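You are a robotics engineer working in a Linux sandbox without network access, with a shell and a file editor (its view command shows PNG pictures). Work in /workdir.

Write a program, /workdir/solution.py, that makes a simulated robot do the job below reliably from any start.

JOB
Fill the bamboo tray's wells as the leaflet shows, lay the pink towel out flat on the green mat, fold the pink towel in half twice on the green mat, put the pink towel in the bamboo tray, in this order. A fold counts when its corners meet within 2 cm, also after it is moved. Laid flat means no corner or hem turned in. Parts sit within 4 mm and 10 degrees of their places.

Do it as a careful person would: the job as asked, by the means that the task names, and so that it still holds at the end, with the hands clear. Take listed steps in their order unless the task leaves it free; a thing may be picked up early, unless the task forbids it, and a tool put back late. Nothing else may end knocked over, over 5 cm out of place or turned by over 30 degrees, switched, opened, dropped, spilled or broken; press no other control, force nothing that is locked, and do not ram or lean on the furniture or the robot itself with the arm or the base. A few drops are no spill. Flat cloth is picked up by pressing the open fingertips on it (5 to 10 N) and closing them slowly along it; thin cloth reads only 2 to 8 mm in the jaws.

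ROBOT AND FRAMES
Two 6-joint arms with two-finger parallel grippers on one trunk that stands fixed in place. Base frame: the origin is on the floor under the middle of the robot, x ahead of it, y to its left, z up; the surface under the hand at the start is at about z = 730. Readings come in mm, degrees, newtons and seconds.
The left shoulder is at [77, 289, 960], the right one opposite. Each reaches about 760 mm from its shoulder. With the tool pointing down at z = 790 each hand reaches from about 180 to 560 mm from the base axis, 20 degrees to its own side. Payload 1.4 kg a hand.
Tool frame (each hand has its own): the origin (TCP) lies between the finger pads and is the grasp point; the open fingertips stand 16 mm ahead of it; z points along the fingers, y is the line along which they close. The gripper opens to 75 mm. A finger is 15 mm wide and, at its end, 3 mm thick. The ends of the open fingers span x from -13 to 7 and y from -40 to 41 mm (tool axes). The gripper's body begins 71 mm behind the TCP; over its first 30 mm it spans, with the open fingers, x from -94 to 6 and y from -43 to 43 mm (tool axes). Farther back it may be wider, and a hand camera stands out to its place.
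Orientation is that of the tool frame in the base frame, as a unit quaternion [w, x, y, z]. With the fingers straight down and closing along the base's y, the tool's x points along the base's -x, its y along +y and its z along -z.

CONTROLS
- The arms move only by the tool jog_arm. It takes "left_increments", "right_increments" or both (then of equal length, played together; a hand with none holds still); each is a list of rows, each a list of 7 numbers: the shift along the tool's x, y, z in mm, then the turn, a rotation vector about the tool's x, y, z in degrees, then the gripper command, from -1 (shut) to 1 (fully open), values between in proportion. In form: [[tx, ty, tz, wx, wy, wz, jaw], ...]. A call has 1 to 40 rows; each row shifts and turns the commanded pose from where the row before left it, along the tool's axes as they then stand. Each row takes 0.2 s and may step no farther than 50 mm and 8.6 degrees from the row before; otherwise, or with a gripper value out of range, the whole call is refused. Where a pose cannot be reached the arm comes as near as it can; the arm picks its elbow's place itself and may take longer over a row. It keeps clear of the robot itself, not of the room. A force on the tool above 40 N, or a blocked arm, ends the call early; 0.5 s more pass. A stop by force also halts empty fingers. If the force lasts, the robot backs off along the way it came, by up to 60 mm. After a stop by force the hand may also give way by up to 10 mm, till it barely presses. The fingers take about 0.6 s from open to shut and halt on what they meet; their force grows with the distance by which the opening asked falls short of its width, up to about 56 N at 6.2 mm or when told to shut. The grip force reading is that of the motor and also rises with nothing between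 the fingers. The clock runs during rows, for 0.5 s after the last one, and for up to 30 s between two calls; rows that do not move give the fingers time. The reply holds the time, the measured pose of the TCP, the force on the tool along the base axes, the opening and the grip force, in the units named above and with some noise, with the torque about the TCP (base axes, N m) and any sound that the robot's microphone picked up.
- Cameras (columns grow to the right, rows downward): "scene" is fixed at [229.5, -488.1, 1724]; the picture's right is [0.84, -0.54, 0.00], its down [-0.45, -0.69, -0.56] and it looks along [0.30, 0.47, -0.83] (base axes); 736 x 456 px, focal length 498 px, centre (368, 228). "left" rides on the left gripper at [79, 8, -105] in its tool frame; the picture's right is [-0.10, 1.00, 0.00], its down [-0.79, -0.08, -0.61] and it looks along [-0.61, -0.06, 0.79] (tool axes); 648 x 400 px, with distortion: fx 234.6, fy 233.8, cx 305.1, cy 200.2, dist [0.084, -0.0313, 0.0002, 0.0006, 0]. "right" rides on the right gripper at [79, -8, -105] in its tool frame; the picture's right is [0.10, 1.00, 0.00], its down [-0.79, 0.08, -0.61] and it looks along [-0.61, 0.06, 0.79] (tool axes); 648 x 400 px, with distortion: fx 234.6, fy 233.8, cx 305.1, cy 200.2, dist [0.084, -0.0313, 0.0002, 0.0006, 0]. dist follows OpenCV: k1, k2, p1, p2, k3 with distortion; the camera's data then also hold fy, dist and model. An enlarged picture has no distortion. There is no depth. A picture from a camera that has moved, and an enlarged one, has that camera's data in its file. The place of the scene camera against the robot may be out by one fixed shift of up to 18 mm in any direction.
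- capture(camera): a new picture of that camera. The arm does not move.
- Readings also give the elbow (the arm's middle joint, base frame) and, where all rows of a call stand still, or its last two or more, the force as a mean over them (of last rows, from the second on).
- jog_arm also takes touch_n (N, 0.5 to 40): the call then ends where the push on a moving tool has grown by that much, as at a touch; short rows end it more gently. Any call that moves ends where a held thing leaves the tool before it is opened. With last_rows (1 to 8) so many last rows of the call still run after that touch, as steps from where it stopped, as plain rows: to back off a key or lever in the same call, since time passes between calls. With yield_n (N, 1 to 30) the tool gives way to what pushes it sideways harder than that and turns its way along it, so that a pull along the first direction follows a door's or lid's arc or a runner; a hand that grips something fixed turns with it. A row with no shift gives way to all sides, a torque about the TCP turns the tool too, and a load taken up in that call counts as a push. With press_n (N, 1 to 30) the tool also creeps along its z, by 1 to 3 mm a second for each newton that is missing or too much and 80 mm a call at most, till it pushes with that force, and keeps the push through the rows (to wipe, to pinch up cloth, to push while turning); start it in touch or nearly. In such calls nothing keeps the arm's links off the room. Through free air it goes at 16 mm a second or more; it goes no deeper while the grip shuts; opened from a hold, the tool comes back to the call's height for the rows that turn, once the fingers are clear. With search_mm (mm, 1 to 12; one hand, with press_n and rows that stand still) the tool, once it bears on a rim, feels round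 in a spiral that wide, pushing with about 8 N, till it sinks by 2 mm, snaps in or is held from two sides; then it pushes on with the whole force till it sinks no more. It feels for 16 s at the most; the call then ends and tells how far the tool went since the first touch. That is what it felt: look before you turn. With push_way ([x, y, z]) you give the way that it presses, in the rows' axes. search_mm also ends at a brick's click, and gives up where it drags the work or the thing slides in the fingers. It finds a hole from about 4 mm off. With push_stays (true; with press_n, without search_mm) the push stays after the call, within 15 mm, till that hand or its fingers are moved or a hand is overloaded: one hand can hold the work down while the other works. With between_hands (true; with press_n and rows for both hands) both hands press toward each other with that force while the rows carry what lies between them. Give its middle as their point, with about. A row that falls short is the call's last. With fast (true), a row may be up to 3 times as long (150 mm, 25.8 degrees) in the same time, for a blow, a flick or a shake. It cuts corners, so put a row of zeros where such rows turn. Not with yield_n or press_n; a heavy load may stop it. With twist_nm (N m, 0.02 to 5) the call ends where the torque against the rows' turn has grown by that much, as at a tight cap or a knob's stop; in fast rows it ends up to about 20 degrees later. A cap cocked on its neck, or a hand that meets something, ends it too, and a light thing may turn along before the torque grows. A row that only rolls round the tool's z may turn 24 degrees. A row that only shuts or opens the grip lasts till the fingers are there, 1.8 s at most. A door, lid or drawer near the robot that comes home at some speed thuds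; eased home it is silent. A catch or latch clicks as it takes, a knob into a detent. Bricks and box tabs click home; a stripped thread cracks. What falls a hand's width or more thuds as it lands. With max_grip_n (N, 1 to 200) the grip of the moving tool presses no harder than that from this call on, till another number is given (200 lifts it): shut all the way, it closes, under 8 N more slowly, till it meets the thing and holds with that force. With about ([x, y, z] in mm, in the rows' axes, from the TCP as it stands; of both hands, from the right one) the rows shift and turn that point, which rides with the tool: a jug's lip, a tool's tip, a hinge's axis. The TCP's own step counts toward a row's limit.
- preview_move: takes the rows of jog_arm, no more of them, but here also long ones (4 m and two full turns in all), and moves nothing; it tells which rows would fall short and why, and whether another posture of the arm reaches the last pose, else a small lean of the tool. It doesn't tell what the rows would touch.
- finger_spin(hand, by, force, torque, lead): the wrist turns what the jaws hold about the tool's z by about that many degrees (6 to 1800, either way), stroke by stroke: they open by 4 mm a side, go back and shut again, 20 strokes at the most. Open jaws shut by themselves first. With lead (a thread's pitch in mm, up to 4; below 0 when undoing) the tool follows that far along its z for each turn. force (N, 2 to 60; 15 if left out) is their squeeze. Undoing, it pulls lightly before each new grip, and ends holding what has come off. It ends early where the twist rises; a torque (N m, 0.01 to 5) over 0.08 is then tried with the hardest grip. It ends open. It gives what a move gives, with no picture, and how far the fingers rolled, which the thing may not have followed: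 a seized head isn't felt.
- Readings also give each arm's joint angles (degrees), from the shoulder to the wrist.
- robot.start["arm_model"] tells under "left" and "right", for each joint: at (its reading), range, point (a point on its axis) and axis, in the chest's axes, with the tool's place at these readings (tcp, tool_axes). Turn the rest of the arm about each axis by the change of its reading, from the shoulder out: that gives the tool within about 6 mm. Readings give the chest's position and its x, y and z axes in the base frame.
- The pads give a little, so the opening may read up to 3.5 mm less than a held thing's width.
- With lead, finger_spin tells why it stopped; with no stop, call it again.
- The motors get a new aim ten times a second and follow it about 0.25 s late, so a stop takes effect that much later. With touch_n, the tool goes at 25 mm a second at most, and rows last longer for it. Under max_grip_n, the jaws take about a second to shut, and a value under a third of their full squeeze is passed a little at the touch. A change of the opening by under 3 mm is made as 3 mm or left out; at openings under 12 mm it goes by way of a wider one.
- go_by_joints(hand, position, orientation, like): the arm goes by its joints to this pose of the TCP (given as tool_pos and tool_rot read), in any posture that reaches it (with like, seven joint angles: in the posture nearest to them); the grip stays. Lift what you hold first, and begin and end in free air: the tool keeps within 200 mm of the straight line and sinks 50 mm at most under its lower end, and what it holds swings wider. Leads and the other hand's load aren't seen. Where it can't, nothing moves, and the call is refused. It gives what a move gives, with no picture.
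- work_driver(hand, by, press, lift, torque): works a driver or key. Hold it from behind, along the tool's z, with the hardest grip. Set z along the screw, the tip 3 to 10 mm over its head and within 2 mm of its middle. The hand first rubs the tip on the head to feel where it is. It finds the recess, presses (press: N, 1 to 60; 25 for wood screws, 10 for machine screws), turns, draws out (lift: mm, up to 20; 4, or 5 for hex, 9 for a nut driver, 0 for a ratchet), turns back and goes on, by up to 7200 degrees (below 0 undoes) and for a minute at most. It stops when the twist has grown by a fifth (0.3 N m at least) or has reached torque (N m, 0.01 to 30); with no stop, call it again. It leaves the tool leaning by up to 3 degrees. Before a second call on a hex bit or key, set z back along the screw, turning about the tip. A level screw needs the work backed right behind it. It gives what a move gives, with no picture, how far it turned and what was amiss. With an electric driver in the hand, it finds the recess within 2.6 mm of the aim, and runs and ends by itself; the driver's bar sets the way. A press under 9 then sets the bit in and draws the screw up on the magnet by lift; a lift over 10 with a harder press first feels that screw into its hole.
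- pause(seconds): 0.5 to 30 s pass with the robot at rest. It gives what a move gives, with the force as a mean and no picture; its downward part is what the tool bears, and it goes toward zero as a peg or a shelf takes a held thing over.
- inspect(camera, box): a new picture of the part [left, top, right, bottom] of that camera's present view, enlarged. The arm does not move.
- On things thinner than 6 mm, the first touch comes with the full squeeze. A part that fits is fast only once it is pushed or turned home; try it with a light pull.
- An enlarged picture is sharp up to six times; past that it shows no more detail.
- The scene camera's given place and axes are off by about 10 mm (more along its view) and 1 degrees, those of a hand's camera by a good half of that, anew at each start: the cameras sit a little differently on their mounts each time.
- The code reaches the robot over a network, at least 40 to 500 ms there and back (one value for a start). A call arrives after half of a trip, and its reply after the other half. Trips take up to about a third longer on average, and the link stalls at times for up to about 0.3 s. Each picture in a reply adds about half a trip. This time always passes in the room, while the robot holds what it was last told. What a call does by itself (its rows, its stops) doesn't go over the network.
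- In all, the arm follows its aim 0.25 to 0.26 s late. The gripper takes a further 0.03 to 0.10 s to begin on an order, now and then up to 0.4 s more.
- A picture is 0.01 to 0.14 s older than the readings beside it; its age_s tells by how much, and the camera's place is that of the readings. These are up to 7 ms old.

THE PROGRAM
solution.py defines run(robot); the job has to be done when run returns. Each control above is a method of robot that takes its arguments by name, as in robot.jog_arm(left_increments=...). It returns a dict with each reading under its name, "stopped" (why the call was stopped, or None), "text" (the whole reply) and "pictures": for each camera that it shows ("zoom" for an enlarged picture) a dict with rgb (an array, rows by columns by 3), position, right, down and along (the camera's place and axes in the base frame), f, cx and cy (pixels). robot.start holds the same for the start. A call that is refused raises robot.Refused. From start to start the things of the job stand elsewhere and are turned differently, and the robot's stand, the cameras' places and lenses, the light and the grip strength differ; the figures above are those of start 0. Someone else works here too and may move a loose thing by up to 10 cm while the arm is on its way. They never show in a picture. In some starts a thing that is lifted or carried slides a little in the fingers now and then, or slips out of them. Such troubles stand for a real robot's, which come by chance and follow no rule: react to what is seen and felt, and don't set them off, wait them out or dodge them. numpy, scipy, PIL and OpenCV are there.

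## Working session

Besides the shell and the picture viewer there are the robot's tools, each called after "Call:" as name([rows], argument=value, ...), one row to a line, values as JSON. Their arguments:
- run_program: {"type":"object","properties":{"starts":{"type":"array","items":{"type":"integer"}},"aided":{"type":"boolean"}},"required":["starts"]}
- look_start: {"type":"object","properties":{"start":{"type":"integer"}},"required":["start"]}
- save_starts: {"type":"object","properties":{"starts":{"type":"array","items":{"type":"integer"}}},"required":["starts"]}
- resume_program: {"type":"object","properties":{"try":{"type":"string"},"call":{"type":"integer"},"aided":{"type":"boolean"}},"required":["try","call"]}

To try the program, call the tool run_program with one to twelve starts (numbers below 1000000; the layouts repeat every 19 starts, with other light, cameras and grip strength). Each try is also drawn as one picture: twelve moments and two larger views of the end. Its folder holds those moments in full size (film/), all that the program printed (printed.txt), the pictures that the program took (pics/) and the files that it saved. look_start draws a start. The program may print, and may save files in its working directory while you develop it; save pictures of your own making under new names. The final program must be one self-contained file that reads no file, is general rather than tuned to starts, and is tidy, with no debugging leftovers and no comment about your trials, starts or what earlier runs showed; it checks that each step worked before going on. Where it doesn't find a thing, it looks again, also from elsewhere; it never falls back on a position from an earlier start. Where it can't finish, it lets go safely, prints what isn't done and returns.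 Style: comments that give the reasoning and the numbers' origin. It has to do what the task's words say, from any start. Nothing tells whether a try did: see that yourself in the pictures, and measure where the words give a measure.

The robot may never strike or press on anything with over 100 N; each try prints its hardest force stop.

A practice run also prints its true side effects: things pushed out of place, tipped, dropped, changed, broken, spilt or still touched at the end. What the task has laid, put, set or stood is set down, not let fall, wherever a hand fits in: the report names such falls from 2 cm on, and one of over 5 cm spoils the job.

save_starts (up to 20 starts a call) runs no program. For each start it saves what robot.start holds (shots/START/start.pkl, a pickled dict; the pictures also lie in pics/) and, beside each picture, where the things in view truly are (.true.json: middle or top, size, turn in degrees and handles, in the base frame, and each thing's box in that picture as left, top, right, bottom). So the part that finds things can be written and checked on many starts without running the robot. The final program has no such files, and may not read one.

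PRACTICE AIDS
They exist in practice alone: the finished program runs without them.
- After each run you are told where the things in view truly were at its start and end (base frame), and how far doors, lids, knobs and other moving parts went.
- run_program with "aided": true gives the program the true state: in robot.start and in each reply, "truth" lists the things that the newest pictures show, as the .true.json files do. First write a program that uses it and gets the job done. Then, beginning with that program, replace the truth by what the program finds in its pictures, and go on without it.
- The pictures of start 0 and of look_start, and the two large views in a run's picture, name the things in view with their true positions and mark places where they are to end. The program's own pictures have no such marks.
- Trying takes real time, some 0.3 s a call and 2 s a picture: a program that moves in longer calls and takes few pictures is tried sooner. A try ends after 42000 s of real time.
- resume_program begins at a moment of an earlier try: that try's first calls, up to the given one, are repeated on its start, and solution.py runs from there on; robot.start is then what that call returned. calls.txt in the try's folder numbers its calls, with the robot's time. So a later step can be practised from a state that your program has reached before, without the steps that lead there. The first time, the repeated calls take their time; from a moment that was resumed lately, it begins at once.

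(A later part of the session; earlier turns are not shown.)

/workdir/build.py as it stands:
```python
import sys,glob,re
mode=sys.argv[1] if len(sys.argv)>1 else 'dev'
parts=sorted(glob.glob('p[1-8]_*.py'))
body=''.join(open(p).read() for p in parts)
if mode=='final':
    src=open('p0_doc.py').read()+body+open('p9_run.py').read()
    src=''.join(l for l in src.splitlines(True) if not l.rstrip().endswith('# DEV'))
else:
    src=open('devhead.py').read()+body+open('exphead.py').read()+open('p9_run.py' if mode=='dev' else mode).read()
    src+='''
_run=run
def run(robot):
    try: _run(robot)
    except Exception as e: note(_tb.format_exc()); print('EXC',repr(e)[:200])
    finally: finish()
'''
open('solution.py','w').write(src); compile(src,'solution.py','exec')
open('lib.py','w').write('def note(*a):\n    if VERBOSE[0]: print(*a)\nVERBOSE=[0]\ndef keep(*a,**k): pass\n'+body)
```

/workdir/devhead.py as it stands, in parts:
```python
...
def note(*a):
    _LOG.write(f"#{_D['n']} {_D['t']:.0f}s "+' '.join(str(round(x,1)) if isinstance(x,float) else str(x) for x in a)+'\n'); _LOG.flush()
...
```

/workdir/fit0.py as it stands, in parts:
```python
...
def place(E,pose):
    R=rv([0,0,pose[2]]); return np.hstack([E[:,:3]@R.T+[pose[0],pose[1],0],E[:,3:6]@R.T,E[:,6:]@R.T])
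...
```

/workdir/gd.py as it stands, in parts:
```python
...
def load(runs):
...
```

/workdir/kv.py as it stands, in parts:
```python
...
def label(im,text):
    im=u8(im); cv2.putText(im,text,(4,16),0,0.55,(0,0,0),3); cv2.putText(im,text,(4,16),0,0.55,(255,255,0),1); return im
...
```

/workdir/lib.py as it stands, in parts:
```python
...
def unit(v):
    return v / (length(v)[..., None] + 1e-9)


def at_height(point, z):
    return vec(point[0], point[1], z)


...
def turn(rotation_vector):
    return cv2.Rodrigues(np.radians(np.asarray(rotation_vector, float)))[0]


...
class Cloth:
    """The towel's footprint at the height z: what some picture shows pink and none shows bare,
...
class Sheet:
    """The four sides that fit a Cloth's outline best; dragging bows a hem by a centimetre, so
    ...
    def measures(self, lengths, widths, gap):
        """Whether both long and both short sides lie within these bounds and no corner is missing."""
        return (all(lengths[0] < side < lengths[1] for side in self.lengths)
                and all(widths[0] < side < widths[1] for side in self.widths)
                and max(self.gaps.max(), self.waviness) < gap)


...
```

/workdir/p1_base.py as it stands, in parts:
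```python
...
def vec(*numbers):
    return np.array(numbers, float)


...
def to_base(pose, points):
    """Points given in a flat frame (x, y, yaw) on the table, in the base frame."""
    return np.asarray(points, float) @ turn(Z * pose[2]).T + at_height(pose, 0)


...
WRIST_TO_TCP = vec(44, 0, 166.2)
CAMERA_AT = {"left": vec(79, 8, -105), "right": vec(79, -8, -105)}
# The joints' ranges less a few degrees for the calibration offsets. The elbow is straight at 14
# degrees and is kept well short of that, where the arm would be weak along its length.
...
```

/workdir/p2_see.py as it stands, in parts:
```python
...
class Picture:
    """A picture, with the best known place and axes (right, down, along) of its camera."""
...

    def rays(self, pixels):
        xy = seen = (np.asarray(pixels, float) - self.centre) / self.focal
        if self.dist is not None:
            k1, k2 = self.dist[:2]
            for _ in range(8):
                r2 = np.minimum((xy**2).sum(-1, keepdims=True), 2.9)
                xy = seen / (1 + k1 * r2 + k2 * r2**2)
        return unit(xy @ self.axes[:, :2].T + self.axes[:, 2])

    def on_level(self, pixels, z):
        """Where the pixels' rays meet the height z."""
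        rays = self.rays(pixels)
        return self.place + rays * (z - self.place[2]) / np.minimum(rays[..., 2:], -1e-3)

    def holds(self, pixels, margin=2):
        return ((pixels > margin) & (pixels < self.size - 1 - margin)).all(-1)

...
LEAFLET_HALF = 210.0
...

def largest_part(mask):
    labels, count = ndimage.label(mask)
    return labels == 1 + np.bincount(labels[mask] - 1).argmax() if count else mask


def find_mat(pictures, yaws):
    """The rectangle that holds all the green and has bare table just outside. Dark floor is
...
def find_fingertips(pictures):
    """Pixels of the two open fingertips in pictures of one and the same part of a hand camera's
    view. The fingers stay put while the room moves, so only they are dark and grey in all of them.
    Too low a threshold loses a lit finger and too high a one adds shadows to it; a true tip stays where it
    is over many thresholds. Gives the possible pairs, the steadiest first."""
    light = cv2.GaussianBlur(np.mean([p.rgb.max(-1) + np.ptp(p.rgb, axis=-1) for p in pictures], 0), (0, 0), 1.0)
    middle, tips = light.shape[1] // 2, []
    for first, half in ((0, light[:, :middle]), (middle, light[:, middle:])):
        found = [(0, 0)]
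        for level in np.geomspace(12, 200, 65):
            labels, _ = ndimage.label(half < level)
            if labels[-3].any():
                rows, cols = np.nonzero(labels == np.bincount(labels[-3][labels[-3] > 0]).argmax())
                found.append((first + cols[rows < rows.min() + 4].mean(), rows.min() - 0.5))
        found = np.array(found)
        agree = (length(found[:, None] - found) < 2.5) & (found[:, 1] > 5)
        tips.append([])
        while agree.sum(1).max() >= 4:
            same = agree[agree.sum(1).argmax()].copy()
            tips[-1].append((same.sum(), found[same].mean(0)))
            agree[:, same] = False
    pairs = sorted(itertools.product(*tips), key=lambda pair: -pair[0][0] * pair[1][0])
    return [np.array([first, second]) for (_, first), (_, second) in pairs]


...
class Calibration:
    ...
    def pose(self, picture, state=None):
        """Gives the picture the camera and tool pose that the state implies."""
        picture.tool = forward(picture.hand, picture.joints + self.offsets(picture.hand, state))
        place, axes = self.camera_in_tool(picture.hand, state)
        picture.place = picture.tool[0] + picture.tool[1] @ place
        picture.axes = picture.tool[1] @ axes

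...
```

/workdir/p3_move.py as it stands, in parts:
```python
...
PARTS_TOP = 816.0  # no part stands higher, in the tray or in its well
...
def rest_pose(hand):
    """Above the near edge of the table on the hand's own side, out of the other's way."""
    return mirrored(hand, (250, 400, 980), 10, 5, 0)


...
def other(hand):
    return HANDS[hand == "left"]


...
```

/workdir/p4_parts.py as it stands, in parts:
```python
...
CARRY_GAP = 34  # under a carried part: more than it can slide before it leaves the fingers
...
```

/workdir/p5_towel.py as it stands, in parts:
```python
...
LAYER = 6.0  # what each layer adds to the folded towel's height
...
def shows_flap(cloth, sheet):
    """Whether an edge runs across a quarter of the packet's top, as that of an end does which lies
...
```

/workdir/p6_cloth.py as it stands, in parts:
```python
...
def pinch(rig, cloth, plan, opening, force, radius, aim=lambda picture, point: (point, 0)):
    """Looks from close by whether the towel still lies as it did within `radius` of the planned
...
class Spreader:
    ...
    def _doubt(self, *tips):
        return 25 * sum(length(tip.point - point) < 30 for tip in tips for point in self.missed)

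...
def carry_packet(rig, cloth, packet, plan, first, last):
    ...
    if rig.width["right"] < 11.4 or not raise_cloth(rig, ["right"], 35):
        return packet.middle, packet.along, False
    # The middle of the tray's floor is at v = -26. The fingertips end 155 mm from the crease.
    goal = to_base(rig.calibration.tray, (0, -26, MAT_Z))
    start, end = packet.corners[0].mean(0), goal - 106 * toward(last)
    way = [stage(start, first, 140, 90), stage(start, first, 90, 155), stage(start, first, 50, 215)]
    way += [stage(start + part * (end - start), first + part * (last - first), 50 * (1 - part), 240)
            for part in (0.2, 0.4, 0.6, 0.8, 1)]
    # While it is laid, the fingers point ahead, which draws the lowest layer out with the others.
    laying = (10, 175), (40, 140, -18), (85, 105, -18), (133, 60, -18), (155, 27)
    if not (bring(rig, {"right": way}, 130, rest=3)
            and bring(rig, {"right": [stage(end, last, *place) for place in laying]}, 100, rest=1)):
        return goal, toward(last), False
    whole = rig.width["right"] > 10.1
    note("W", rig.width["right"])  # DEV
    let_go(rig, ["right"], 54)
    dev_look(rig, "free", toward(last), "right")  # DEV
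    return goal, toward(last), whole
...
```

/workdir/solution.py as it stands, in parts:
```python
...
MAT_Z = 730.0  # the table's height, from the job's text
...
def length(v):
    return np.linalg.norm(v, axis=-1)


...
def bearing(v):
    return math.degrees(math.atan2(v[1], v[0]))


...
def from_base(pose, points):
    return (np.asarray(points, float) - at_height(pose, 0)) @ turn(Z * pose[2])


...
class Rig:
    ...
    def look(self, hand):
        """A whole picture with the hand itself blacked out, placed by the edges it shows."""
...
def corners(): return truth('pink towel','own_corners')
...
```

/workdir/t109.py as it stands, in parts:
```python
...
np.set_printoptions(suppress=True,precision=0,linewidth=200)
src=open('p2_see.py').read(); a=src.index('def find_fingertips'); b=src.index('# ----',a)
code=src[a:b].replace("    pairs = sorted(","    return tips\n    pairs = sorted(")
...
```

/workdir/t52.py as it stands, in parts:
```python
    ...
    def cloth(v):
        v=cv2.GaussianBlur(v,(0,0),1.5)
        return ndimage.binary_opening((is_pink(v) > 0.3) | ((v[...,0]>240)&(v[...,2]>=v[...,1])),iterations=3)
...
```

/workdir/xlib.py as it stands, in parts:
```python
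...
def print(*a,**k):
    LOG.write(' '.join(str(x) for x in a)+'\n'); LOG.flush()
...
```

```bash
cd /workdir && cat p4_parts.py
```

```text
# ---------------------------------------------------------------------------------------------
# Seeing the parts. They are known by their bodies' colours, since glare can bleach their tops.
# ---------------------------------------------------------------------------------------------

def is_milky(rgb):
    red, blue, light = chroma(rgb)
    return ramp(red, -0.12, -0.05) * ramp(abs(blue + 0.08), 0.26, 0.16) * ramp(
        red, 0.28, 0.2) * ramp(light, 45, 70)


def is_red(rgb):
    red, blue, _ = chroma(rgb)
    return ramp(red, 0.6, 0.85) * ramp(blue, -0.55, -0.35)


def is_blue(rgb):
    red, blue, light = chroma(rgb)
    return ramp(red, 0.0, -0.1) * ramp(blue, 0.12, 0.22) * ramp(light, 30, 50)


def is_yellow(rgb):
    red, blue, _ = chroma(rgb)
    return ramp(red, 0.58, 0.45) * ramp(blue, -0.8, -1.05)


def is_mauve(rgb):
    """Purple to pink, as the bamboo's glow makes the block's sides."""
    red, blue, light = chroma(rgb)
    return ramp(red, -0.02, 0.05) * ramp(blue, 0.0, 0.08) * ramp(light, 25, 40)


def is_purple(rgb):
    red, blue, _ = chroma(rgb)
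    return is_mauve(rgb) * ramp(blue, 0.1, 0.17) * ramp(blue - 0.45 * red, 0.0, 0.07)


# In the leaflet's order, which is also that of the wells. `levels` are (height above the foot,
# radius) of slices that have the part's colour, and `width` is that of its top. It is gripped at
# the height `hold` with the force `grip`: a bottle by its cap, the fingertips ending 4 mm or more
# above its shoulder, and the block low and firmly, so that a push on its foot cannot tilt it.
Part = collections.namedtuple("Part", "name colour levels width hold grip square")
PARTS = (Part("base coat", is_milky, ((74, 5), (58, 5), (43, 7)), 16, 62, 25, False),
         Part("colour coat", is_red, ((23, 11),), 16, 62, 25, False),
         Part("gloss coat", is_blue, ((25, 11),), 16, 62, 25, False),
         Part("nail oil", is_yellow, ((16, 11),), 16, 62, 25, False),
         Part("sanding block", is_mauve, ((68, 10), (10, 11)), 25, 54, 33, True))
PART_HEIGHT, SHOULDER_HEIGHT, BLOCK_HALF = 74.0, 39.3, 12.2


def ground_at(tray, point):
    """The height of what a part would stand on here: the mat, the tray's floor or a well's."""
    u, v, _ = from_base(tray, point)
    if abs(u) > TRAY_HALF[0] or abs(v) > TRAY_HALF[1]:
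        return MAT_Z
    return WELL_FLOOR_Z if v > RACK_FROM_V else TRAY_FLOOR_Z


def spot_part(calibration, pictures, part, around, radius, missed=()):
    """Roughly where the part's foot is, within `radius` of a place, and how well that fits, up to
    1: its colour in all of its slices, and not in a ring around the first of them. The leaflet's
    pictures have these colours too, so places outside the tray count less, and so do those at
    which a look from close by has `missed` the part."""
    plan = Plan(around[:2] - radius - 30, around[:2] + radius + 30, 2)
    offsets = np.hypot(*np.mgrid[-12:13, -12:13]) * plan.cell

    def mean_in(shape, layer):
        return cv2.filter2D(np.float32(layer), -1, np.float32(shape / shape.sum()))

    total, views = 0, 0
    for picture in pictures:
        slices = [(plan.view(picture, TRAY_FLOOR_Z + height), offsets <= size)
                  for height, size in part.levels]
        seen = np.min([mean_in(disc, view.max(-1) > 0) for view, disc in slices], 0)
        seen *= length(plan.xy - picture.place[:2]) < 1.3 * (picture.place[2] - MAT_Z)
        score = np.min([mean_in(disc, part.colour(view)) for view, disc in slices], 0)
        if part.colour is is_milky:
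            # Glaring wood is milky too, but has no spot that outshines three quarters of what is
            # 12 mm around it. The nail oil's white cap has one, over a yellow body.
            shine = mean_in(offsets <= 4, np.log(slices[0][0][..., 2] + 6))
            beside = [np.roll(shine, np.int32(6.5 * toward(a)[:2]), (0, 1)) for a in range(0, 360, 45)]
            score *= ramp(shine - np.sort(beside, 0)[5], 0.05, 0.6)
            score -= 3 * mean_in(offsets <= 13, is_yellow(plan.view(picture, TRAY_FLOOR_Z + 16)))
        else:
            if part.square:  # unlike the towel it is clearly purple on top
                score *= ramp(mean_in(slices[0][1], is_purple(slices[0][0])), 0, 0.4)
            score -= mean_in(abs(offsets - 20) < 2, part.colour(slices[0][0]))
        total, views = total + seen * score, views + seen
    u, v, _ = from_base(calibration.mat, plan.points(0)).transpose(2, 0, 1)
    score = (total / (views + 0.2) * in_box(u, v, MAT_HALF[0] - 20, MAT_HALF[1] - 20)
             * (length(plan.xy - around[:2]) <= radius))
    u, v, _ = from_base(calibration.tray, plan.points(0)).transpose(2, 0, 1)
    doubts = 1 - in_box(u, v, *TRAY_HALF) + sum(length(plan.xy - place[:2]) < 45 for place in missed)
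    cell = np.unravel_index((score / (1 + doubts)).argmax(), score.shape)
    foot = at_height(plan.xy[cell], 0)
    return at_height(foot, ground_at(calibration.tray, foot)), score[cell]


def fit_top(picture, part, guess, reach, yaws=(0,)):
    """The middle and turn of a part's top in an enlarged picture, within `reach` of a guess at the
    right height, and its outline's contrast: 0.5 or more for a true top. The outline goes where
    the colour steps across each of its eight pieces and not along them; the root of each step is
    taken so that no single strong edge can win."""
    best = (guess, yaws[0], 0.0)
    for step, span in ((0.8, reach), (0.15, 0.9)):
        plan = Plan(best[0][:2] - span - 24, best[0][:2] + span + 24, step / 2)
        view = plan.view(picture, guess[2])
        view[~picture.holds(picture.project(plan.points(guess[2])))] = np.nan
        view = cv2.GaussianBlur(view, (0, 0), max(0.25 / plan.cell, 1.2))
        view = np.log(view + 25)  # steps count alike in light and in shadow
        shifts = np.arange(-span, span + 0.01, step)
        middles = best[0][:2] + np.stack(np.meshgrid(shifts, shifts), -1).reshape(-1, 1, 2)

        def steps(rim, way):
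            cells = [((middles + (rim + side * step * way)[:, :2] - plan.low) / plan.cell)
                     .astype(np.float32) for side in (0.75, -0.75)]
            outer, inner = (cv2.remap(view, c[..., 1], c[..., 0], cv2.INTER_LINEAR) for c in cells)
            return np.nan_to_num(outer - inner).reshape(-1, 8, 5, 3)

        best = (*best[:2], -1.0)
        radii = np.arange(*(11.7, 12.6) if part.square else (5.6, 8.3), max(step / 2, 0.2))
        for yaw, radius in itertools.product(yaws, radii):
            if part.square:
                out = np.repeat([toward(yaw + 90 * k) for k in range(4)], 10, 0)
                rim = radius * out + np.cross(Z, out) * np.tile(np.linspace(-10, 10, 10), 4)[:, None]
            else:
                out = np.array([toward(angle) for angle in range(0, 360, 9)])
                rim = radius * out
            across, along = length(steps(rim, out).mean(2)), length(steps(rim, np.cross(Z, out)))
            score = np.sqrt(np.maximum(across - along.mean(2), 0)).mean(1)
            if score.max() > best[2]:
                best = (at_height(middles[score.argmax(), 0], guess[2]), yaw, score.max())
        if step > 0.5:
            contrast = best[2]
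            yaws = best[1] + np.arange(-3, 3.1, 0.5) if part.square else yaws
    return best[0], best[1], contrast


def part_edges(part):
    """Points and tangents, five to a piece, of the level edges that a hand's camera sees on a part
    in its jaws; the foot is the origin and x points to the camera. The first set tells best where
    the part is along the pads, the second how far it has slid."""
    if part.square:  # the near edge of its foot; the far edge of its top
        return [straight((x, -8, z), (x, 8, z), -X, 0.79)
                for x, z in ((BLOCK_HALF, 0), (-BLOCK_HALF, PART_HEIGHT))]
    # The rim of the glass foot and the cap's lower end; with them, the white ring on its top.
    low = np.vstack([np.roll(circle(z * Z, radius, count), seen // 2, 0)[:seen]
                     for z, radius, count, seen in ((0.2, 13.8, 76, 30), (39.3, 8, 38, 15))])
    return low, np.vstack([low, circle(PART_HEIGHT * Z, 6.9, 30)])


def edge_contrast(picture, part, points, tangents):
    """For each piece of five points, the root of how much more the colour changes across it than
    along it, in 1.2 mm. For the block only purple counts, as the rack's edges run beside its own."""
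    per_mm = picture.focal[0] / 160  # a held part is about 160 mm from the camera
    view = cv2.GaussianBlur(picture.rgb, (0, 0), 0.3 * per_mm)
    view = np.dstack([ramp(chroma(view)[1], -0.1, 0.4)] * 3) if part.square else np.log(view + 25)
    pixels = picture.project(points)
    way = unit(picture.project(points + tangents) - pixels)
    right, down = (cv2.remap(cv2.Sobel(view, -1, *order) * per_mm * 1.2 / 8,
                             *np.float32(pixels).transpose(2, 0, 1), cv2.INTER_LINEAR)
                   for order in ((1, 0), (0, 1)))
    across, along = ((right * a + down * b).reshape(len(points), -1, 5, 3)
                     for a, b in ((way[..., 1:], -way[..., :1]), (way[..., :1], way[..., 1:])))
    return np.sqrt(np.maximum(length(across.mean(2)) - length(along).mean(2), 0))


def well_of(calibration, number):
    return to_base(calibration.tray, (WELL_U[number], WELL_V, WELL_FLOOR_Z))


def shows_tray(picture):
    return picture.fitted[1:].sum() >= 25


def view_tray(rig, earlier=()):
    """A picture of the tray from above. If the tray isn't where it was, it is found anew."""
    calibration = rig.calibration
    for _ in range(3):
        corners = to_base(calibration.tray, [(u, v, PARTS_TOP) for u in (-110, 0, 110)
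                                             for v in (-150, 0, 165)])
        pictures = [look_over(rig, corners, earlier)]
        if shows_tray(pictures[0]):
            return pictures[0]
        pictures.append(look_over(rig, corners, [*earlier, *pictures]))
        refit_tray(rig, pictures)
    raise Trouble("the tray cannot be made out")


def find_parts(rig, seated, views):
    """The feet of all five parts; those in `seated` are in their wells. At least so many views
    are taken, and more until every other part has been seen."""
    calibration, pictures = rig.calibration, []
    for _ in range(4):
        pictures.append(view_tray(rig, pictures))
        spots = [(well_of(calibration, number), 1) if number in seated
                 else spot_part(calibration, pictures, part, at_height(calibration.tray, 0), 260, rig.missed[number])
                 for number, part in enumerate(PARTS)]
        spots = dev_spots(rig, spots)  # DEV
        if len(pictures) >= views and min(s for _, s in spots) > (0.3 if len(pictures) == 1 else 0.2):
            feet = [foot for foot, _ in spots]
            rig.standing = [(*from_base(calibration.tray, foot)[:2], 18, 18) for foot in feet]
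            return feet
    raise Trouble("not all of the parts can be seen standing")


# ---------------------------------------------------------------------------------------------
# Filling the wells
# ---------------------------------------------------------------------------------------------

PADS = vec(-3, 0, 0)  # the middle of the pads, which goes on a part's axis
CARRY_GAP = 34  # under a carried part: more than it can slide before it leaves the fingers
# Outer corners of a finger (x, thickness, z in tool axes), which widens like a wedge from its end.
FINGER_POINTS = np.array([(x, thick, z) for z, back, thick in ((16, -13, 3), (8, -20, 5.5), (0, -28, 8), (-20, -46, 14))
                          for x in (back, back / 2, 0, 7)], float)


def part_pose(part, foot, axes):
    return foot + part.hold * Z - axes @ PADS, axes


def finger_points(pose, opening):
    finger = FINGER_POINTS + Y * opening / 2
    return pose[0] + np.vstack([finger, finger * (1, -1, 1)]) @ pose[1].T


def finger_gap(pose, opening, cylinders):
    """The least distance between the fingers and upright cylinders (foot, radius, height)."""
    points = finger_points(pose, opening)
    return min(np.maximum(length((points - foot)[:, :2]) - radius, points[:, 2] - foot[2] - height).min()
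               for foot, radius, height in cylinders)


def plan_grasp(rig, number, feet, yaw):
    """The hand, its axes at the part, and its turn on the way to the well. The part stays upright,
    so one pitch has to reach both places; and it is turned no more than it must be."""
    part, foot, well = PARTS[number], feet[number], well_of(rig.calibration, number)
    others = [(feet[k], radius, height) for k in range(len(PARTS)) if k != number
              for radius, height in ((17 if PARTS[k].square else 9, PART_HEIGHT), (15, SHOULDER_HEIGHT))]
    square_up = wrap(rig.calibration.tray[2] - yaw, 90) if part.square else 0
    options = []
    for hand in HANDS:
        # A part that could not be made out from close by is approached from another side.
        radial = bearing(well - ARM_BASE[hand]) + (0, 50, -50)[len(rig.missed[number]) % 3]
        for heading, pitch, spin in itertools.product(
                yaw + np.arange(0, 360, 90 if part.square else 15), range(-20, 41, 5),
                (0, 90, -90) if part.square else (0, 40, -40)):
            cost = (abs(pitch - 5) + abs(wrap(heading - radial)) / 6 + 2 * abs(spin)
                    + length(well - ARM_BASE[hand]) / 10)
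            options.append((cost, hand, heading, pitch, spin + square_up))
    for _, hand, heading, pitch, spin in sorted(options):
        axes = attitude(heading, pitch)
        ends = [(foot, axes, part.width + 26), (well, turn(Z * spin) @ axes, part.width + 9)]
        if all(rig.room(hand, *part_pose(part, point + up * Z, held)) > 2
               and finger_gap(part_pose(part, point, held), opening, others) > 1.5
               for point, held, opening in ends for up in (0, 119 - part.hold)):
            return hand, axes, spin
    raise Trouble(f"no hand can take the {part.name} to its well")


def way_to_well(tray, start, number, others):
    """Places for a carried part's foot up to the front of its well. It goes round the others
    just above the tray's floor, and over them only if it must."""
    gate = to_base(tray, (WELL_U[number], WELL_V - 48, 0))
    others = np.array(others) * (1, 1, 0)
    nodes = np.vstack([start * (1, 1, 0), gate] + [circle(foot, 48, 8)[:, 0] for foot in others])
    legs = nodes[None] - nodes[:, None]
    costs = length(legs) + 1e-3
    for foot in others:
        along = np.clip(((foot - nodes[:, None]) * legs).sum(-1) / costs**2, 0, 1)
        costs[length(nodes[:, None] + along[..., None] * legs - foot) < 41] = np.inf
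    _, before = csgraph.dijkstra(costs, indices=1, return_predecessors=True)
    if before[0] < 0:
        return [at_height(point, PARTS_TOP + CARRY_GAP) for point in (start, to_base(tray, (WELL_U[number], WELL_V, 0)))]
    node, way = 0, [nodes[0]]
    while node != 1:
        way += [*np.linspace(nodes[node], nodes[before[node]], 2 + int(costs[node, before[node]] / 15))[1:]]
        node = before[node]
    u, v, _ = from_base(tray, way).T
    from_walls = np.min([TRAY_HALF[0] - abs(u), v + TRAY_HALF[1], RACK_FROM_V - v], 0)
    return [at_height(point, RACK_Z + CARRY_GAP - (RACK_Z - TRAY_FLOOR_Z) * ramp(gap, 26, 46))
            for point, gap in zip(way, from_walls)]


def sight_part(rig, hand, part, foot):
    """Looks at a part close before the open hand, and gives its foot and its turn; None if it or
    the tray has been moved away, or if it doesn't stand upright."""
    picture = rig.look(hand)
    rough, score = spot_part(rig.calibration, [picture], part, foot, 30)
    note("sight", part.name, rough - foot, score, picture.fitted)  # DEV
    rough, score = dev_spots(rig, [(rough, score)], PARTS.index(part))[0]  # DEV
    if score < 0.15 or not shows_tray(picture):
        return None
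    # The dot on a cap has the body's colour and may pass for a body that stands farther off, so
    # the top is also sought where the part was seen before.
    yaws = rig.calibration.tray[2] + np.arange(-45, 45, 5 if part.square else 90)
    tops = np.array([rough, foot] if length(rough - foot) > 8 else [rough]) + PART_HEIGHT * Z
    top, yaw, contrast = max((fit_top(rig.close_up(picture, circle(top, 36, 8)[:, 0], 0), part, top, 12, yaws)
                              for top in tops), key=lambda fit: fit[2])
    note("top", top - rough, yaw, contrast)  # DEV
    return (top - PART_HEIGHT * Z, yaw) if contrast > 0.42 else None


def press_down(rig, hand, force, openings, **options):
    """Lets the hand creep straight down till it presses with that force, a row for each opening."""
    down = [round(float(k), 3) for k in -rig.pose(hand)[1][2]]
    return rig.grip({hand: openings}, press_n=force, push_way=down, **options)


HELD_BOX = (205, 70, 405, 275)  # holds all of a gripped part


class Held:
    """A part that a hand has just gripped where it stood; the pads have centred and squared it."""

    def __init__(self, rig, hand, part, foot):
        self.rig, self.hand, self.part = rig, hand, part
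        place, axes = rig.pose(hand)
        self.foot_in_tool = (foot - place) @ axes * (1, 0, 1)
        self.heading = bearing(axes[:, 1]) - 90
        self.pitch = math.degrees(math.atan2(-axes[2, 0], -axes[2, 2]))
        # A bottle's faint edges tell its place about as well as the look before the grip did.
        self.edges = part_edges(part)
        self.follow(self.snap(), self.edges[0], X, (-7, 7), 1 if part.square else 0.5)

    def snap(self):
        picture = self.rig.snap(self.hand, HELD_BOX)
        keep("held", picture)  # DEV
        return picture

    def follow(self, picture, edges, way, limits, trust=1.0, least=0.0):
        """Finds how far the part's edges lie off along a way (in the axes of part_edges) and takes
        that into account, unless it is less than `least`."""
        place, axes = picture.tool
        near = unit(at_height(axes[:, 0], 0))
        upright = np.stack([near, np.cross(Z, near), Z], 1)
        offsets = np.arange(*limits, 0.25)
        shifts = (offsets[:, None, None] * way + np.array([-Y, 0 * Y, Y])).reshape(-1, 1, 3)
        points = place + axes @ self.foot_in_tool + (shifts + edges[:, 0]) @ upright.T
        score = edge_contrast(picture, self.part, points, edges[:, 1] @ upright.T).mean(1)
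        score = score.reshape(-1, 3).max(1)
        offset = offsets[np.argmax(score - 0.004 * abs(offsets))]
        note("follow", way, offset, score.max())  # DEV
        if score.max() > 0.3 and abs(offset) >= least:
            self.foot_in_tool = self.foot_in_tool + trust * offset * (upright @ way) @ axes

    def check(self):
        """Follows what has happened to the lifted part: it may slide, and the soft block may also
        tilt, which moves its foot along the pads. False if the part has slipped out."""
        if self.is_there():
            picture = self.snap()
            self.follow(picture, self.edges[1], -Z, (-6, 31), least=4.5)
            if self.part.square:
                self.follow(picture, self.edges[0], X, (-12, 12))
        return self.is_there()

    def foot(self):
        place, axes = self.rig.pose(self.hand)
        return place + axes @ self.foot_in_tool

    def pose(self, foot, heading):
        axes = attitude(heading, self.pitch)
        return foot - axes @ self.foot_in_tool, axes

    def carried(self, foot, heading):
        """pose() for a foot that is to keep CARRY_GAP off the ground. What the part has already slid
        is taken from that gap, since the arm may not reach any higher."""
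        slid = length(self.foot_in_tool) - self.part.hold
        return self.pose(foot - np.clip(slid, 0, CARRY_GAP - 14) * Z, heading)

    def is_there(self):
        give = 11 if self.part.square else 3.5  # foam reads thinner the harder it is held
        return -give < self.rig.width[self.hand] - self.part.width < 3


def take_part(rig, number, feet):
    """Grips a part by its top. Gives it as Held, with the heading that it needs at its well; None
    if it was not where it had been seen."""
    part, calibration = PARTS[number], rig.calibration
    yaw = calibration.tray[2]
    for _ in range(3):
        planned, planned_yaw = feet[number], yaw
        hand, axes, spin = plan_grasp(rig, number, feet, yaw)
        note("plan", part.name, hand, bearing(-axes[:, 0]), math.degrees(math.asin(-axes[2, 0])), spin)  # DEV
        rig.travel({hand: part_pose(part, planned + (114 - part.hold) * Z, axes), other(hand): rest_pose(other(hand))},
                   {hand: part.width + 26}, rest=2)
        seen = sight_part(rig, hand, part, planned)
        if seen is None:
            rig.missed[number].append(planned)
            return None
        feet[number], yaw = seen[0], seen[1] if part.square else yaw
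        if length(feet[number] - planned) < 10 and abs(yaw - planned_yaw) < 8:
            break
    else:
        return None
    axes, in_tray = turn(Z * (yaw - planned_yaw)) @ axes, from_base(calibration.tray, feet[number])
    if not rig.move({hand: [part_pose(part, feet[number] + up * Z, axes) for up in (96 - part.hold, 0)]}, 70, rest=1):
        return None
    # A finger that met the cap first would tip the bottle, so the hand is centred once more.
    picture = rig.look(hand)
    feet[number] = to_base(calibration.tray, in_tray)
    note("centre", picture.fitted, (rig.pose(hand)[0] - part_pose(part, feet[number], axes)[0]) @ axes)  # DEV
    rig.settle({hand: part_pose(part, feet[number], axes)}, within=1.5, tries=2)
    rig.grip({hand: [part.width + 8, 0]}, rest=1, max_grip_n=part.grip)
    held = Held(rig, hand, part, feet[number])
    dev_held(rig, held, "gripped", look=True)  # DEV
    return (held, held.heading + spin) if held.is_there() else None


def lower_part(rig, held, number, heading, along):
    """Brings the foot down to the mouth of its well, `along` mm off in the pads' direction. Coming
    down in steps takes out what friction has left, on the side where it will stay."""
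    def above(height):
        return held.pose(at_height(well_of(rig.calibration, number), RACK_Z + height)
                         + along * toward(heading), heading)

    for height in (10, 7, 4.5, 3, 2):
        rig.move({held.hand: [above(height)]}, 30, rest=1)
        if height == 7:
            rig.look(held.hand)
        if height < 5 and length((rig.pose(held.hand)[0] - above(0)[0])[:2]) < 0.9:
            break
    rig.move({held.hand: [above(-3)]}, 30, rest=1)


def sink_part(rig, held, number, heading):
    """Lowers the held part into its well, aiming by pictures of the rack. True once it is in.
    A bottle has 1.5 mm all round and its rounded foot finds the way from 1 mm more; the pads centre
    it between them but not along them, so if it lands on the rim it is tried a step farther along.
    The block has only 1 mm and a sharp edge, but is held firmly enough to feel its way in."""
    hand, square = held.hand, held.part.square

    def depth():
        return RACK_Z - held.foot()[2]

    for along in (0, 0, -2.3, 2.3) if square else (0, -2.3, 2.3, -4.6, 4.6, 0):
        above = at_height(well_of(rig.calibration, number), RACK_Z + CARRY_GAP)
        rig.move({hand: [held.carried(above, heading)]}, 80, rest=2)
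        if not shows_tray(rig.look(hand)) or not held.check():
            return False
        dev_held(rig, held, "hover", number, look=True)  # DEV
        heading += wrap(rig.calibration.tray[2] - heading, 90) * square
        lower_part(rig, held, number, heading, along)
        before = -math.inf
        while before + 3 < depth() < RACK_Z - WELL_FLOOR_Z - 2:
            before = depth()
            press_down(rig, hand, 3, [0] * 10)
            dev_held(rig, held, f"pressed {along}", number)  # DEV
        if square and depth() < 8:
            press_down(rig, hand, 3, [0] * 6, search_mm=5)
            rig.calibration.loosen_tray(6)
            dev_held(rig, held, f"pressed search", number)  # DEV
        if depth() >= 12:
            return held.is_there()
        rig.calibration.loosen_tray(2)
        rig.shift({hand: (depth() + 8) * Z}, 40)
    return False


def leave_part(rig, hand, part):
    """Opens by 4 mm a side, which keeps the fingers off the next well's part, and rises clear."""
    rig.grip({hand: max(rig.width[hand], part.width + 8)}, rest=1)
    place, axes = rig.pose(hand)
    above = at_height(place, max(place[2], PARTS_TOP + 42))
    rig.move({hand: [(above, axes)]}, 100)
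    rig.grip({hand: 55}, rest=1)


def seat_part(rig, number, feet):
    """One try at taking a part to its well; it ends with the hands empty and above the parts.
    True if the part is then seen standing in its well."""
    taken = take_part(rig, number, feet)
    sunk = False
    if taken is not None:
        held, heading = taken
        start, hand = feet[number], held.hand
        way = way_to_well(rig.calibration.tray, start, number, feet[:number] + feet[number + 1:])
        stages = list(zip(way, np.linspace(held.heading, heading, len(way))))
        rig.move({hand: [held.carried(*stages[0])]}, 50, rest=1)
        if held.check():
            rig.move({hand: [held.carried(*stage) for stage in stages]}, 110)
        try:
            sunk = held.is_there() and sink_part(rig, held, number, heading)
        except Trouble as trouble:
            print(f"The {held.part.name} is gripped anew ({trouble}).")
        if not sunk and held.is_there():  # back to where it stood, to be gripped afresh
            rig.move({hand: [held.carried(*stage) for stage in stages[::-1]]}, 80, rest=1)
            if held.check():
                rig.move({hand: [held.pose(start + 3 * Z, held.heading)]}, 40)
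                press_down(rig, hand, 3, [0] * 8)
    for low in [hand for hand in HANDS if rig.pose(hand)[0][2] < PARTS_TOP + 35]:
        leave_part(rig, low, PARTS[number])
    if not sunk:
        return False
    rig.calibration.empty_wells.discard(number)
    picture = rig.look(hand)
    top = well_of(rig.calibration, number) + PART_HEIGHT * Z
    seen, _, contrast = fit_top(rig.close_up(picture, circle(top, 25, 8)[:, 0], 0), PARTS[number],
                                top, 7, [rig.calibration.tray[2]])
    note("seated?", seen - top, contrast)  # DEV
    return contrast > 0.4 and length(seen - top) < 5


def fill_wells(rig):
    seated = set()
    for number, part in enumerate(PARTS):
        for attempt in range(5):
            # In a single view glare may pass for the white base coat, and parts may hide others.
            if seat_part(rig, number, find_parts(rig, seated, 1 if number and not attempt else 2)):
                seated.add(number)
                break
            rig.calibration.empty_wells.add(number)
        else:
            raise Trouble(f"the {part.name} does not go into its well")
```

```bash
cd /workdir && python3 - <<'E'
def sub(f,a,b):
    s=open(f).read(); assert s.count(a)==1,(f,a,s.count(a)); open(f,'w').write(s.replace(a,b))
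sub('p6_cloth.py',"    # While it is laid, the fingers point ahead, which draws the lowest layer out with the others.\n","    # The crease meets the floor on the second stage, and the rest is paid out from there.\n")
sub('p2_see.py','''    Too low a threshold loses a lit finger and too high a one adds shadows to it; a true tip stays where it
    is over many thresholds. Gives the possible pairs, the steadiest first."""
    light = cv2.GaussianBlur(np.mean([p.rgb.max(-1) + np.ptp(p.rgb, axis=-1) for p in pictures], 0), (0, 0), 1.0)
''','''    Too low a threshold loses a lit finger and too high a one adds shadows to it; a true tip stays
    where it is over many thresholds. Gives the possible pairs, the steadiest first."""
    light = np.mean([p.rgb.max(-1) + np.ptp(p.rgb, axis=-1) for p in pictures], 0)
    light = cv2.GaussianBlur(light, (0, 0), 1.0)
''')
E
python3 build.py final && wc -l solution.py && awk 'length>110' solution.py | wc -l && awk 'length>120' solution.py | wc -l; grep -nE "note\(|dev_|_R\b|keep\(|DEV|_KEPT|_tb|open\(" solution.py; python3 -m pyflakes solution.py 2>&1 | head; cat > lint.py <<'E'
import ast,builtins,symtable,collections,re
src=open('solution.py').read(); t=ast.parse(src)
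top=symtable.symtable(src,'s','exec'); defined={s.get_name() for s in top.get_symbols() if s.is_assigned() or s.is_imported() or s.is_namespace()}
def walk(tb):
    for s in tb.get_symbols():
        if s.is_global() and s.is_referenced() and s.get_name() not in defined and not hasattr(builtins,s.get_name()): print('UNDEFINED',s.get_name(),tb.get_name())
    for c in tb.get_children(): walk(c)
walk(top)
for n in sorted(defined):
    if len(re.findall(r'\b'+n+r'\b',src))<2: print('unused global',n)
for f in ast.walk(t):
    if isinstance(f,ast.FunctionDef):
        if len(re.findall(r'\b'+f.name+r'\b',src))<2 and not f.name.startswith('__'): print('unused def',f.name)
        st=collections.Counter(); ld=collections.Counter()
        for n in ast.walk(f):
            if isinstance(n,ast.Name): (st if isinstance(n.ctx,ast.Store) else ld)[n.id]+=1
        for a in f.args.args: st[a.arg]+=1
        for k in st:
            if not ld[k] and k not in('_','self'): print('unused local',f.name,k)
E
python3 lint.py; python3 build.py dev; python3 - <<'E'
import pickle,numpy as np,cv2
from lib import *
P=pickle.load(open('/workdir/packs.pkl','rb'))
def pic(d):
    p=Picture.__new__(Picture); p.__dict__.update(d); p.rgb=cv2.imdecode(d['rgb'],1).astype(np.float32); return p
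yes=[];no=[]
for d in P:
    if d['prev']=='free': continue
    c=Cloth.__new__(Cloth); c.outline=d['outline']; C=d['C']; c.pictures=[pic(k) for k in d['pics']]
    way=unit(at_height(np.median(C,0)-d['outline'].mean(0),0)); sh=Sheet(c,turn(Z*-35)@way)
    if sh.measures((185,240),(112,175),30): (yes if shows_flap(c,sh) else no).append(round(d['mx']))
print(sorted(yes),len(no),sorted(no)[-8:])
E
```

```text
2554 solution.py
23
2
python3.13: No module named pyflakes
unused global CAMERA_AT
unused global largest_part
unused def largest_part
unused local take_part picture
unused def on_level
[49, 49, 53, 59, 69, 70, 71, 72, 72, 84, 84, 85, 97, 113, 116] 113 [28, 28, 29, 30, 31, 33, 37, 40]
```

```bash
cd /workdir && grep -n "CAMERA_AT\|largest_part\|on_level" exphead.py devhead.py; python3 - <<'E'
import re
def sub(f,a,b):
    s=open(f).read(); assert s.count(a)==1,(f,a,s.count(a)); open(f,'w').write(s.replace(a,b))
sub('p1_base.py','CAMERA_AT = {"left": vec(79, 8, -105), "right": vec(79, -8, -105)}\n','')
sub('p2_see.py','''def largest_part(mask):
    labels, count = ndimage.label(mask)
    return labels == 1 + np.bincount(labels[mask] - 1).argmax() if count else mask


''','')
sub('p2_see.py','''    def on_level(self, pixels, z):
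        """Where the pixels' rays meet the height z."""
        rays = self.rays(pixels)
        return self.place + rays * (z - self.place[2]) / np.minimum(rays[..., 2:], -1e-3)

''','')
sub('p4_parts.py','''    picture = rig.look(hand)
    feet[number] = to_base(calibration.tray, in_tray)
    note("centre", picture.fitted, (rig''','''    rig.look(hand)
    feet[number] = to_base(calibration.tray, in_tray)
    note("centre", (rig''')
E
python3 build.py final; python3 lint.py; grep -n "\.rays(" solution.py; awk 'length>110{print FILENAME": "FNR": "length": "$0}' p[1-9]_*.py | grep -v "# DEV"
```

```text
p3_move.py: 332: 119:             if any(calibration.fit_fingertips(tip_views[hand][-1], tips) for tips in find_fingertips(tip_views[hand])):
p3_move.py: 389: 114:         for swing, pitch, roll in itertools.product(range(-105, 106, 15), range(-30, 51, 10), range(-40, 41, 20)):
p4_parts.py: 198: 117:                  else spot_part(calibration, pictures, part, at_height(calibration.tray, 0), 260, rig.missed[number])
p4_parts.py: 215: 120: FINGER_POINTS = np.array([(x, thick, z) for z, back, thick in ((16, -13, 3), (8, -20, 5.5), (0, -28, 8), (-20, -46, 14))
p4_parts.py: 275: 121:         return [at_height(point, PARTS_TOP + CARRY_GAP) for point in (start, to_base(tray, (WELL_U[number], WELL_V, 0)))]
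p4_parts.py: 386: 119:         rig.travel({hand: part_pose(part, planned + (114 - part.hold) * Z, axes), other(hand): rest_pose(other(hand))},
p4_parts.py: 398: 118:     if not rig.move({hand: [part_pose(part, feet[number] + up * Z, axes) for up in (96 - part.hold, 0)]}, 70, rest=1):
p5_towel.py: 118: 114:         cv2.fillPoly(inside, [np.int32(((self.outline + expected)[:, :2] - plan.low + most)[:, ::-1].round())], 1)
p5_towel.py: 144: 114:             some = local[(nearest == k) & ((local[:, k] > 0) == side) & (abs(local[:, 1 - k]) < half[1 - k] - 20)]
p5_towel.py: 275: 116:         rays = top - layers / 2 * LAYER * Z + beside[..., None] * np.cross(outward, Z) + beyond[..., None] * outward
p6_cloth.py: 158: 120:         spots = [at_height(here + vec(x, y, 0), MAT_Z + 40) for x in range(-250, 201, 25) for y in range(-100, 401, 25)]
p6_cloth.py: 160: 115:         return [(point, attitude(bearing(-rig.pose(hand)[1][:, 0]))) for point in (at_height(spot, here[2]), spot)]
p6_cloth.py: 258: 116:             and bring(rig, {hand: way((0, drop + 5), (0.27, 0.85 * drop), (0.66, 0.41 * drop), (0.9, 50), (1, 16))},
p6_cloth.py: 287: 112:         foot = from_base(work, to_base(rig.leaflet, [(0, v, 0) for v in np.linspace(-1, 1, 29) * LEAFLET_HALF]))
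p6_cloth.py: 294: 113:             and bring(rig, way((far - 5, 262, 0), (far - 70, 232, 0), (105, 115, 0), (45, 42, 12), (15, 16, 18)),
p6_cloth.py: 339: 118:             if score > max(-75, hems[0][0] - 70 - 60 * doubled) and length(way) > 320 and abs(bearing(way) - 90) < 70:
p6_cloth.py: 352: 111:                     options.append((cost / 2 - score + self._doubt(*tips) + (150 if doubled else -20) * outward
p6_cloth.py: 353: 119:                                     + 100 * (self.idle % 2 and outward == self.outward), tips, plans, outward, insets))
p6_cloth.py: 403: 111:                     + max(0, 340 - length(goal - tip.point))**2 / 300 + 25 * (hand == "left") + 25 * (side > 0)
p6_cloth.py: 424: 116:         points = [middle] + [middle + part * (edge - middle) for edge in cloth.outline[::30] for part in (0.4, 0.8)]
p6_cloth.py: 481: 125:                 and bring(rig, way((-7, 132, 30), (64, 102, 30), (106, 61, 30), (132, 37, 30), (150, 17, 32)), 110, rest=1)):
p6_cloth.py: 501: 112:         corner, hem = corner_seen(picture, mat, strip.corners[0, 0] + point - plan.point, -strip.along, hems[0])
p6_cloth.py: 562: 120:         if pinch(rig, cloth, plan._replace(point=at_height(point, cloth.z)), opening, 7, 200) and rig.width[hand] < 5.5:
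```

```bash
cd /workdir && python3 - <<'E'
def sub(f,a,b):
    s=open(f).read(); assert s.count(a)==1,(f,a,s.count(a)); open(f,'w').write(s.replace(a,b))
s=open('p2_see.py').read(); i=s.index('    def rays(self, pixels):'); j=s.index('    def holds(self'); open('p2_see.py','w').write(s[:i]+s[j:])
E
python3 build.py final; cp solution.py before_wrap.txt; python3 - <<'E'
def sub(f,a,b):
    s=open(f).read(); assert s.count(a)==1,(f,a,s.count(a)); open(f,'w').write(s.replace(a,b))
def brk(f,a,b,n): sub(f,a+' '+b,a+'\n'+' '*n+b)
f='p3_move.py'
brk(f,'tip_views[hand][-1], tips)','for tips in find_fingertips',19)
brk(f,'range(-30, 51, 10),','range(-40, 41, 20)):',52)
f='p4_parts.py'
brk(f,'at_height(calibration.tray, 0), 260,','rig.missed[number])',32)
sub(f,'''np.array([(x, thick, z) for z, back, thick in ((16, -13, 3), (8, -20, 5.5), (0, -28, 8), (-20, -46, 14))
                          for x in (back, back / 2, 0, 7)], float)''','''np.array(
    [(x, thick, z) for z, back, thick in ((16, -13, 3), (8, -20, 5.5), (0, -28, 8), (-20, -46, 14))
     for x in (back, back / 2, 0, 7)], float)''')
brk(f,'[at_height(point, PARTS_TOP + CARRY_GAP)','for point in (start,',16)
sub(f,'''(114 - part.hold) * Z, axes), other(hand): rest_pose(other(hand))},
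                   {hand: part.width + 26}''','''(114 - part.hold) * Z, axes),
                    other(hand): rest_pose(other(hand))}, {hand: part.width + 26}''')
brk(f,'for up in (96 - part.hold, 0)]},','70, rest=1):',20)
f='p5_towel.py'
sub(f,'''        cv2.fillPoly(inside, [np.int32(((self.outline + expected)[:, :2] - plan.low + most)[:, ::-1].round())], 1)
''','''        cells = (self.outline + expected)[:, :2] - plan.low + most
        cv2.fillPoly(inside, [np.int32(cells[:, ::-1].round())], 1)
''')
brk(f,'((local[:, k] > 0) == side)','& (abs(local',25)
sub(f,'''rays = top - layers / 2 * LAYER * Z + beside[..., None] * np.cross(outward, Z) + beyond[..., None] * outward''','''rays = (top - layers / 2 * LAYER * Z + beside[..., None] * np.cross(outward, Z)
                + beyond[..., None] * outward)''')
f='p6_cloth.py'
brk(f,'vec(x, y, 0), MAT_Z + 40)','for x in range(-250',17)
brk(f,'rig.pose(hand)[1][:, 0])))','for point in (at_height(spot',16)
sub(f,'''(0.66, 0.41 * drop), (0.9, 50), (1, 16))},
                      130, rest=1)):''','''(0.66, 0.41 * drop),
                                      (0.9, 50), (1, 16))}, 130, rest=1)):''')
sub(f,'''        foot = from_base(work, to_base(rig.leaflet, [(0, v, 0) for v in np.linspace(-1, 1, 29) * LEAFLET_HALF]))
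''','''        foot = from_base(work, to_base(rig.leaflet, np.linspace(-Y, Y, 29) * LEAFLET_HALF))
''')
sub(f,'''(105, 115, 0), (45, 42, 12), (15, 16, 18)),
                      130, rest=1)):''','''(105, 115, 0), (45, 42, 12),
                               (15, 16, 18)), 130, rest=1)):''')
sub(f,'''if score > max(-75, hems[0][0] - 70 - 60 * doubled) and length(way) > 320 and abs(bearing(way) - 90) < 70:''','''if (score > max(-75, hems[0][0] - 70 - 60 * doubled) and length(way) > 320
                    and abs(bearing(way) - 90) < 70):''')
sub(f,'''                    options.append((cost / 2 - score + self._doubt(*tips) + (150 if doubled else -20) * outward
                                    + 100 * (self.idle % 2 and outward == self.outward), tips, plans, outward, insets))''','''                    cost = (cost / 2 - score + self._doubt(*tips) + (150 if doubled else -20) * outward
                            + 100 * (self.idle % 2 and outward == self.outward))
                    options.append((cost, tips, plans, outward, insets))''')
sub(f,'''**2 / 300 + 25 * (hand == "left") + 25 * (side > 0)
                    - 70 *''','''**2 / 300 + 25 * (hand == "left")
                    + 25 * (side > 0) - 70 *''')
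brk(f,'[middle + part * (edge - middle)','for edge in cloth.outline[::30]',29)
brk(f,'(106, 61, 30), (132, 37, 30),','(150, 17, 32)), 110',35)
brk(f,'strip.corners[0, 0] + point - plan.point,','-strip.along, hems[0])',34)
sub(f,'''if pinch(rig, cloth, plan._replace(point=at_height(point, cloth.z)), opening, 7, 200) and rig.width[hand] < 5.5:''','''if (pinch(rig, cloth, plan._replace(point=at_height(point, cloth.z)), opening, 7, 200)
                and rig.width[hand] < 5.5):''')
E
python3 build.py final; python3 lint.py; awk 'length>110' solution.py | wc -l; python3 - <<'E'
import ast,difflib
a,b=(ast.unparse(ast.parse(open(f).read())).split('\n') for f in('before_wrap.txt','solution.py'))
print('\n'.join(l[:220] for l in difflib.unified_diff(a,b,lineterm='',n=0)))
E
tail -30 solution.py
```

```text
0
--- 
+++ 
@@ -1353 +1353,2 @@
-        cv2.fillPoly(inside, [np.int32(((self.outline + expected)[:, :2] - plan.low + most)[:, ::-1].round())], 1)
+        cells = (self.outline + expected)[:, :2] - plan.low + most
+        cv2.fillPoly(inside, [np.int32(cells[:, ::-1].round())], 1)
@@ -1714 +1715 @@
-        foot = from_base(work, to_base(rig.leaflet, [(0, v, 0) for v in np.linspace(-1, 1, 29) * LEAFLET_HALF]))
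+        foot = from_base(work, to_base(rig.leaflet, np.linspace(-Y, Y, 29) * LEAFLET_HALF))
@@ -1764 +1765,2 @@
-                    options.append((cost / 2 - score + self._doubt(*tips) + (150 if doubled else -20) * outward + 100 * (self.idle % 2 and outward == self.outward), tips, plans, outward, insets))
+                    cost = cost / 2 - score + self._doubt(*tips) + (150 if doubled else -20) * outward + 100 * (self.idle % 2 and outward == self.outward)
+                    options.append((cost, tips, plans, outward, insets))
        except Trouble as trouble:
            print(f"A move was broken off ({trouble}); the next look shows what has come of it.")
        release(rig)
    raise Trouble("the towel does not come to lie as it should")


# ---------------------------------------------------------------------------------------------
# The job
# ---------------------------------------------------------------------------------------------

def run(robot):
    rig = Rig(robot)
    left_to_do = "the wells are not all filled, and the towel is not folded and in the tray"
    try:
        pictures = survey(rig)
        heap = Cloth(pictures, rig.calibration.mat, MAT_Z + LAYER)
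        fill_wells(rig)
        left_to_do = "the towel is not folded and in the tray"
        rig.standing = [(0, WELL_V, 100, 20)]
        apart = fold_towel(rig, heap.outline[::15] if heap.area
                           else circle(at_height(heap.mat, MAT_Z), 200, 12)[:, 0])
        print("The job is done." if apart <= 20 else
              f"Not done: the towel is in the tray, but its corners are {apart:.0f} mm apart.")
    except (Trouble, robot.Refused) as trouble:
        print(f"Not done: {left_to_do} ({trouble}).")
    try:
        release(rig)
        rig.travel({hand: rest_pose(hand) for hand in HANDS}, {hand: FULL_OPENING for hand in HANDS})
    except (Trouble, robot.Refused) as trouble:
        print(f"The hands could not be brought to rest ({trouble}).")
```

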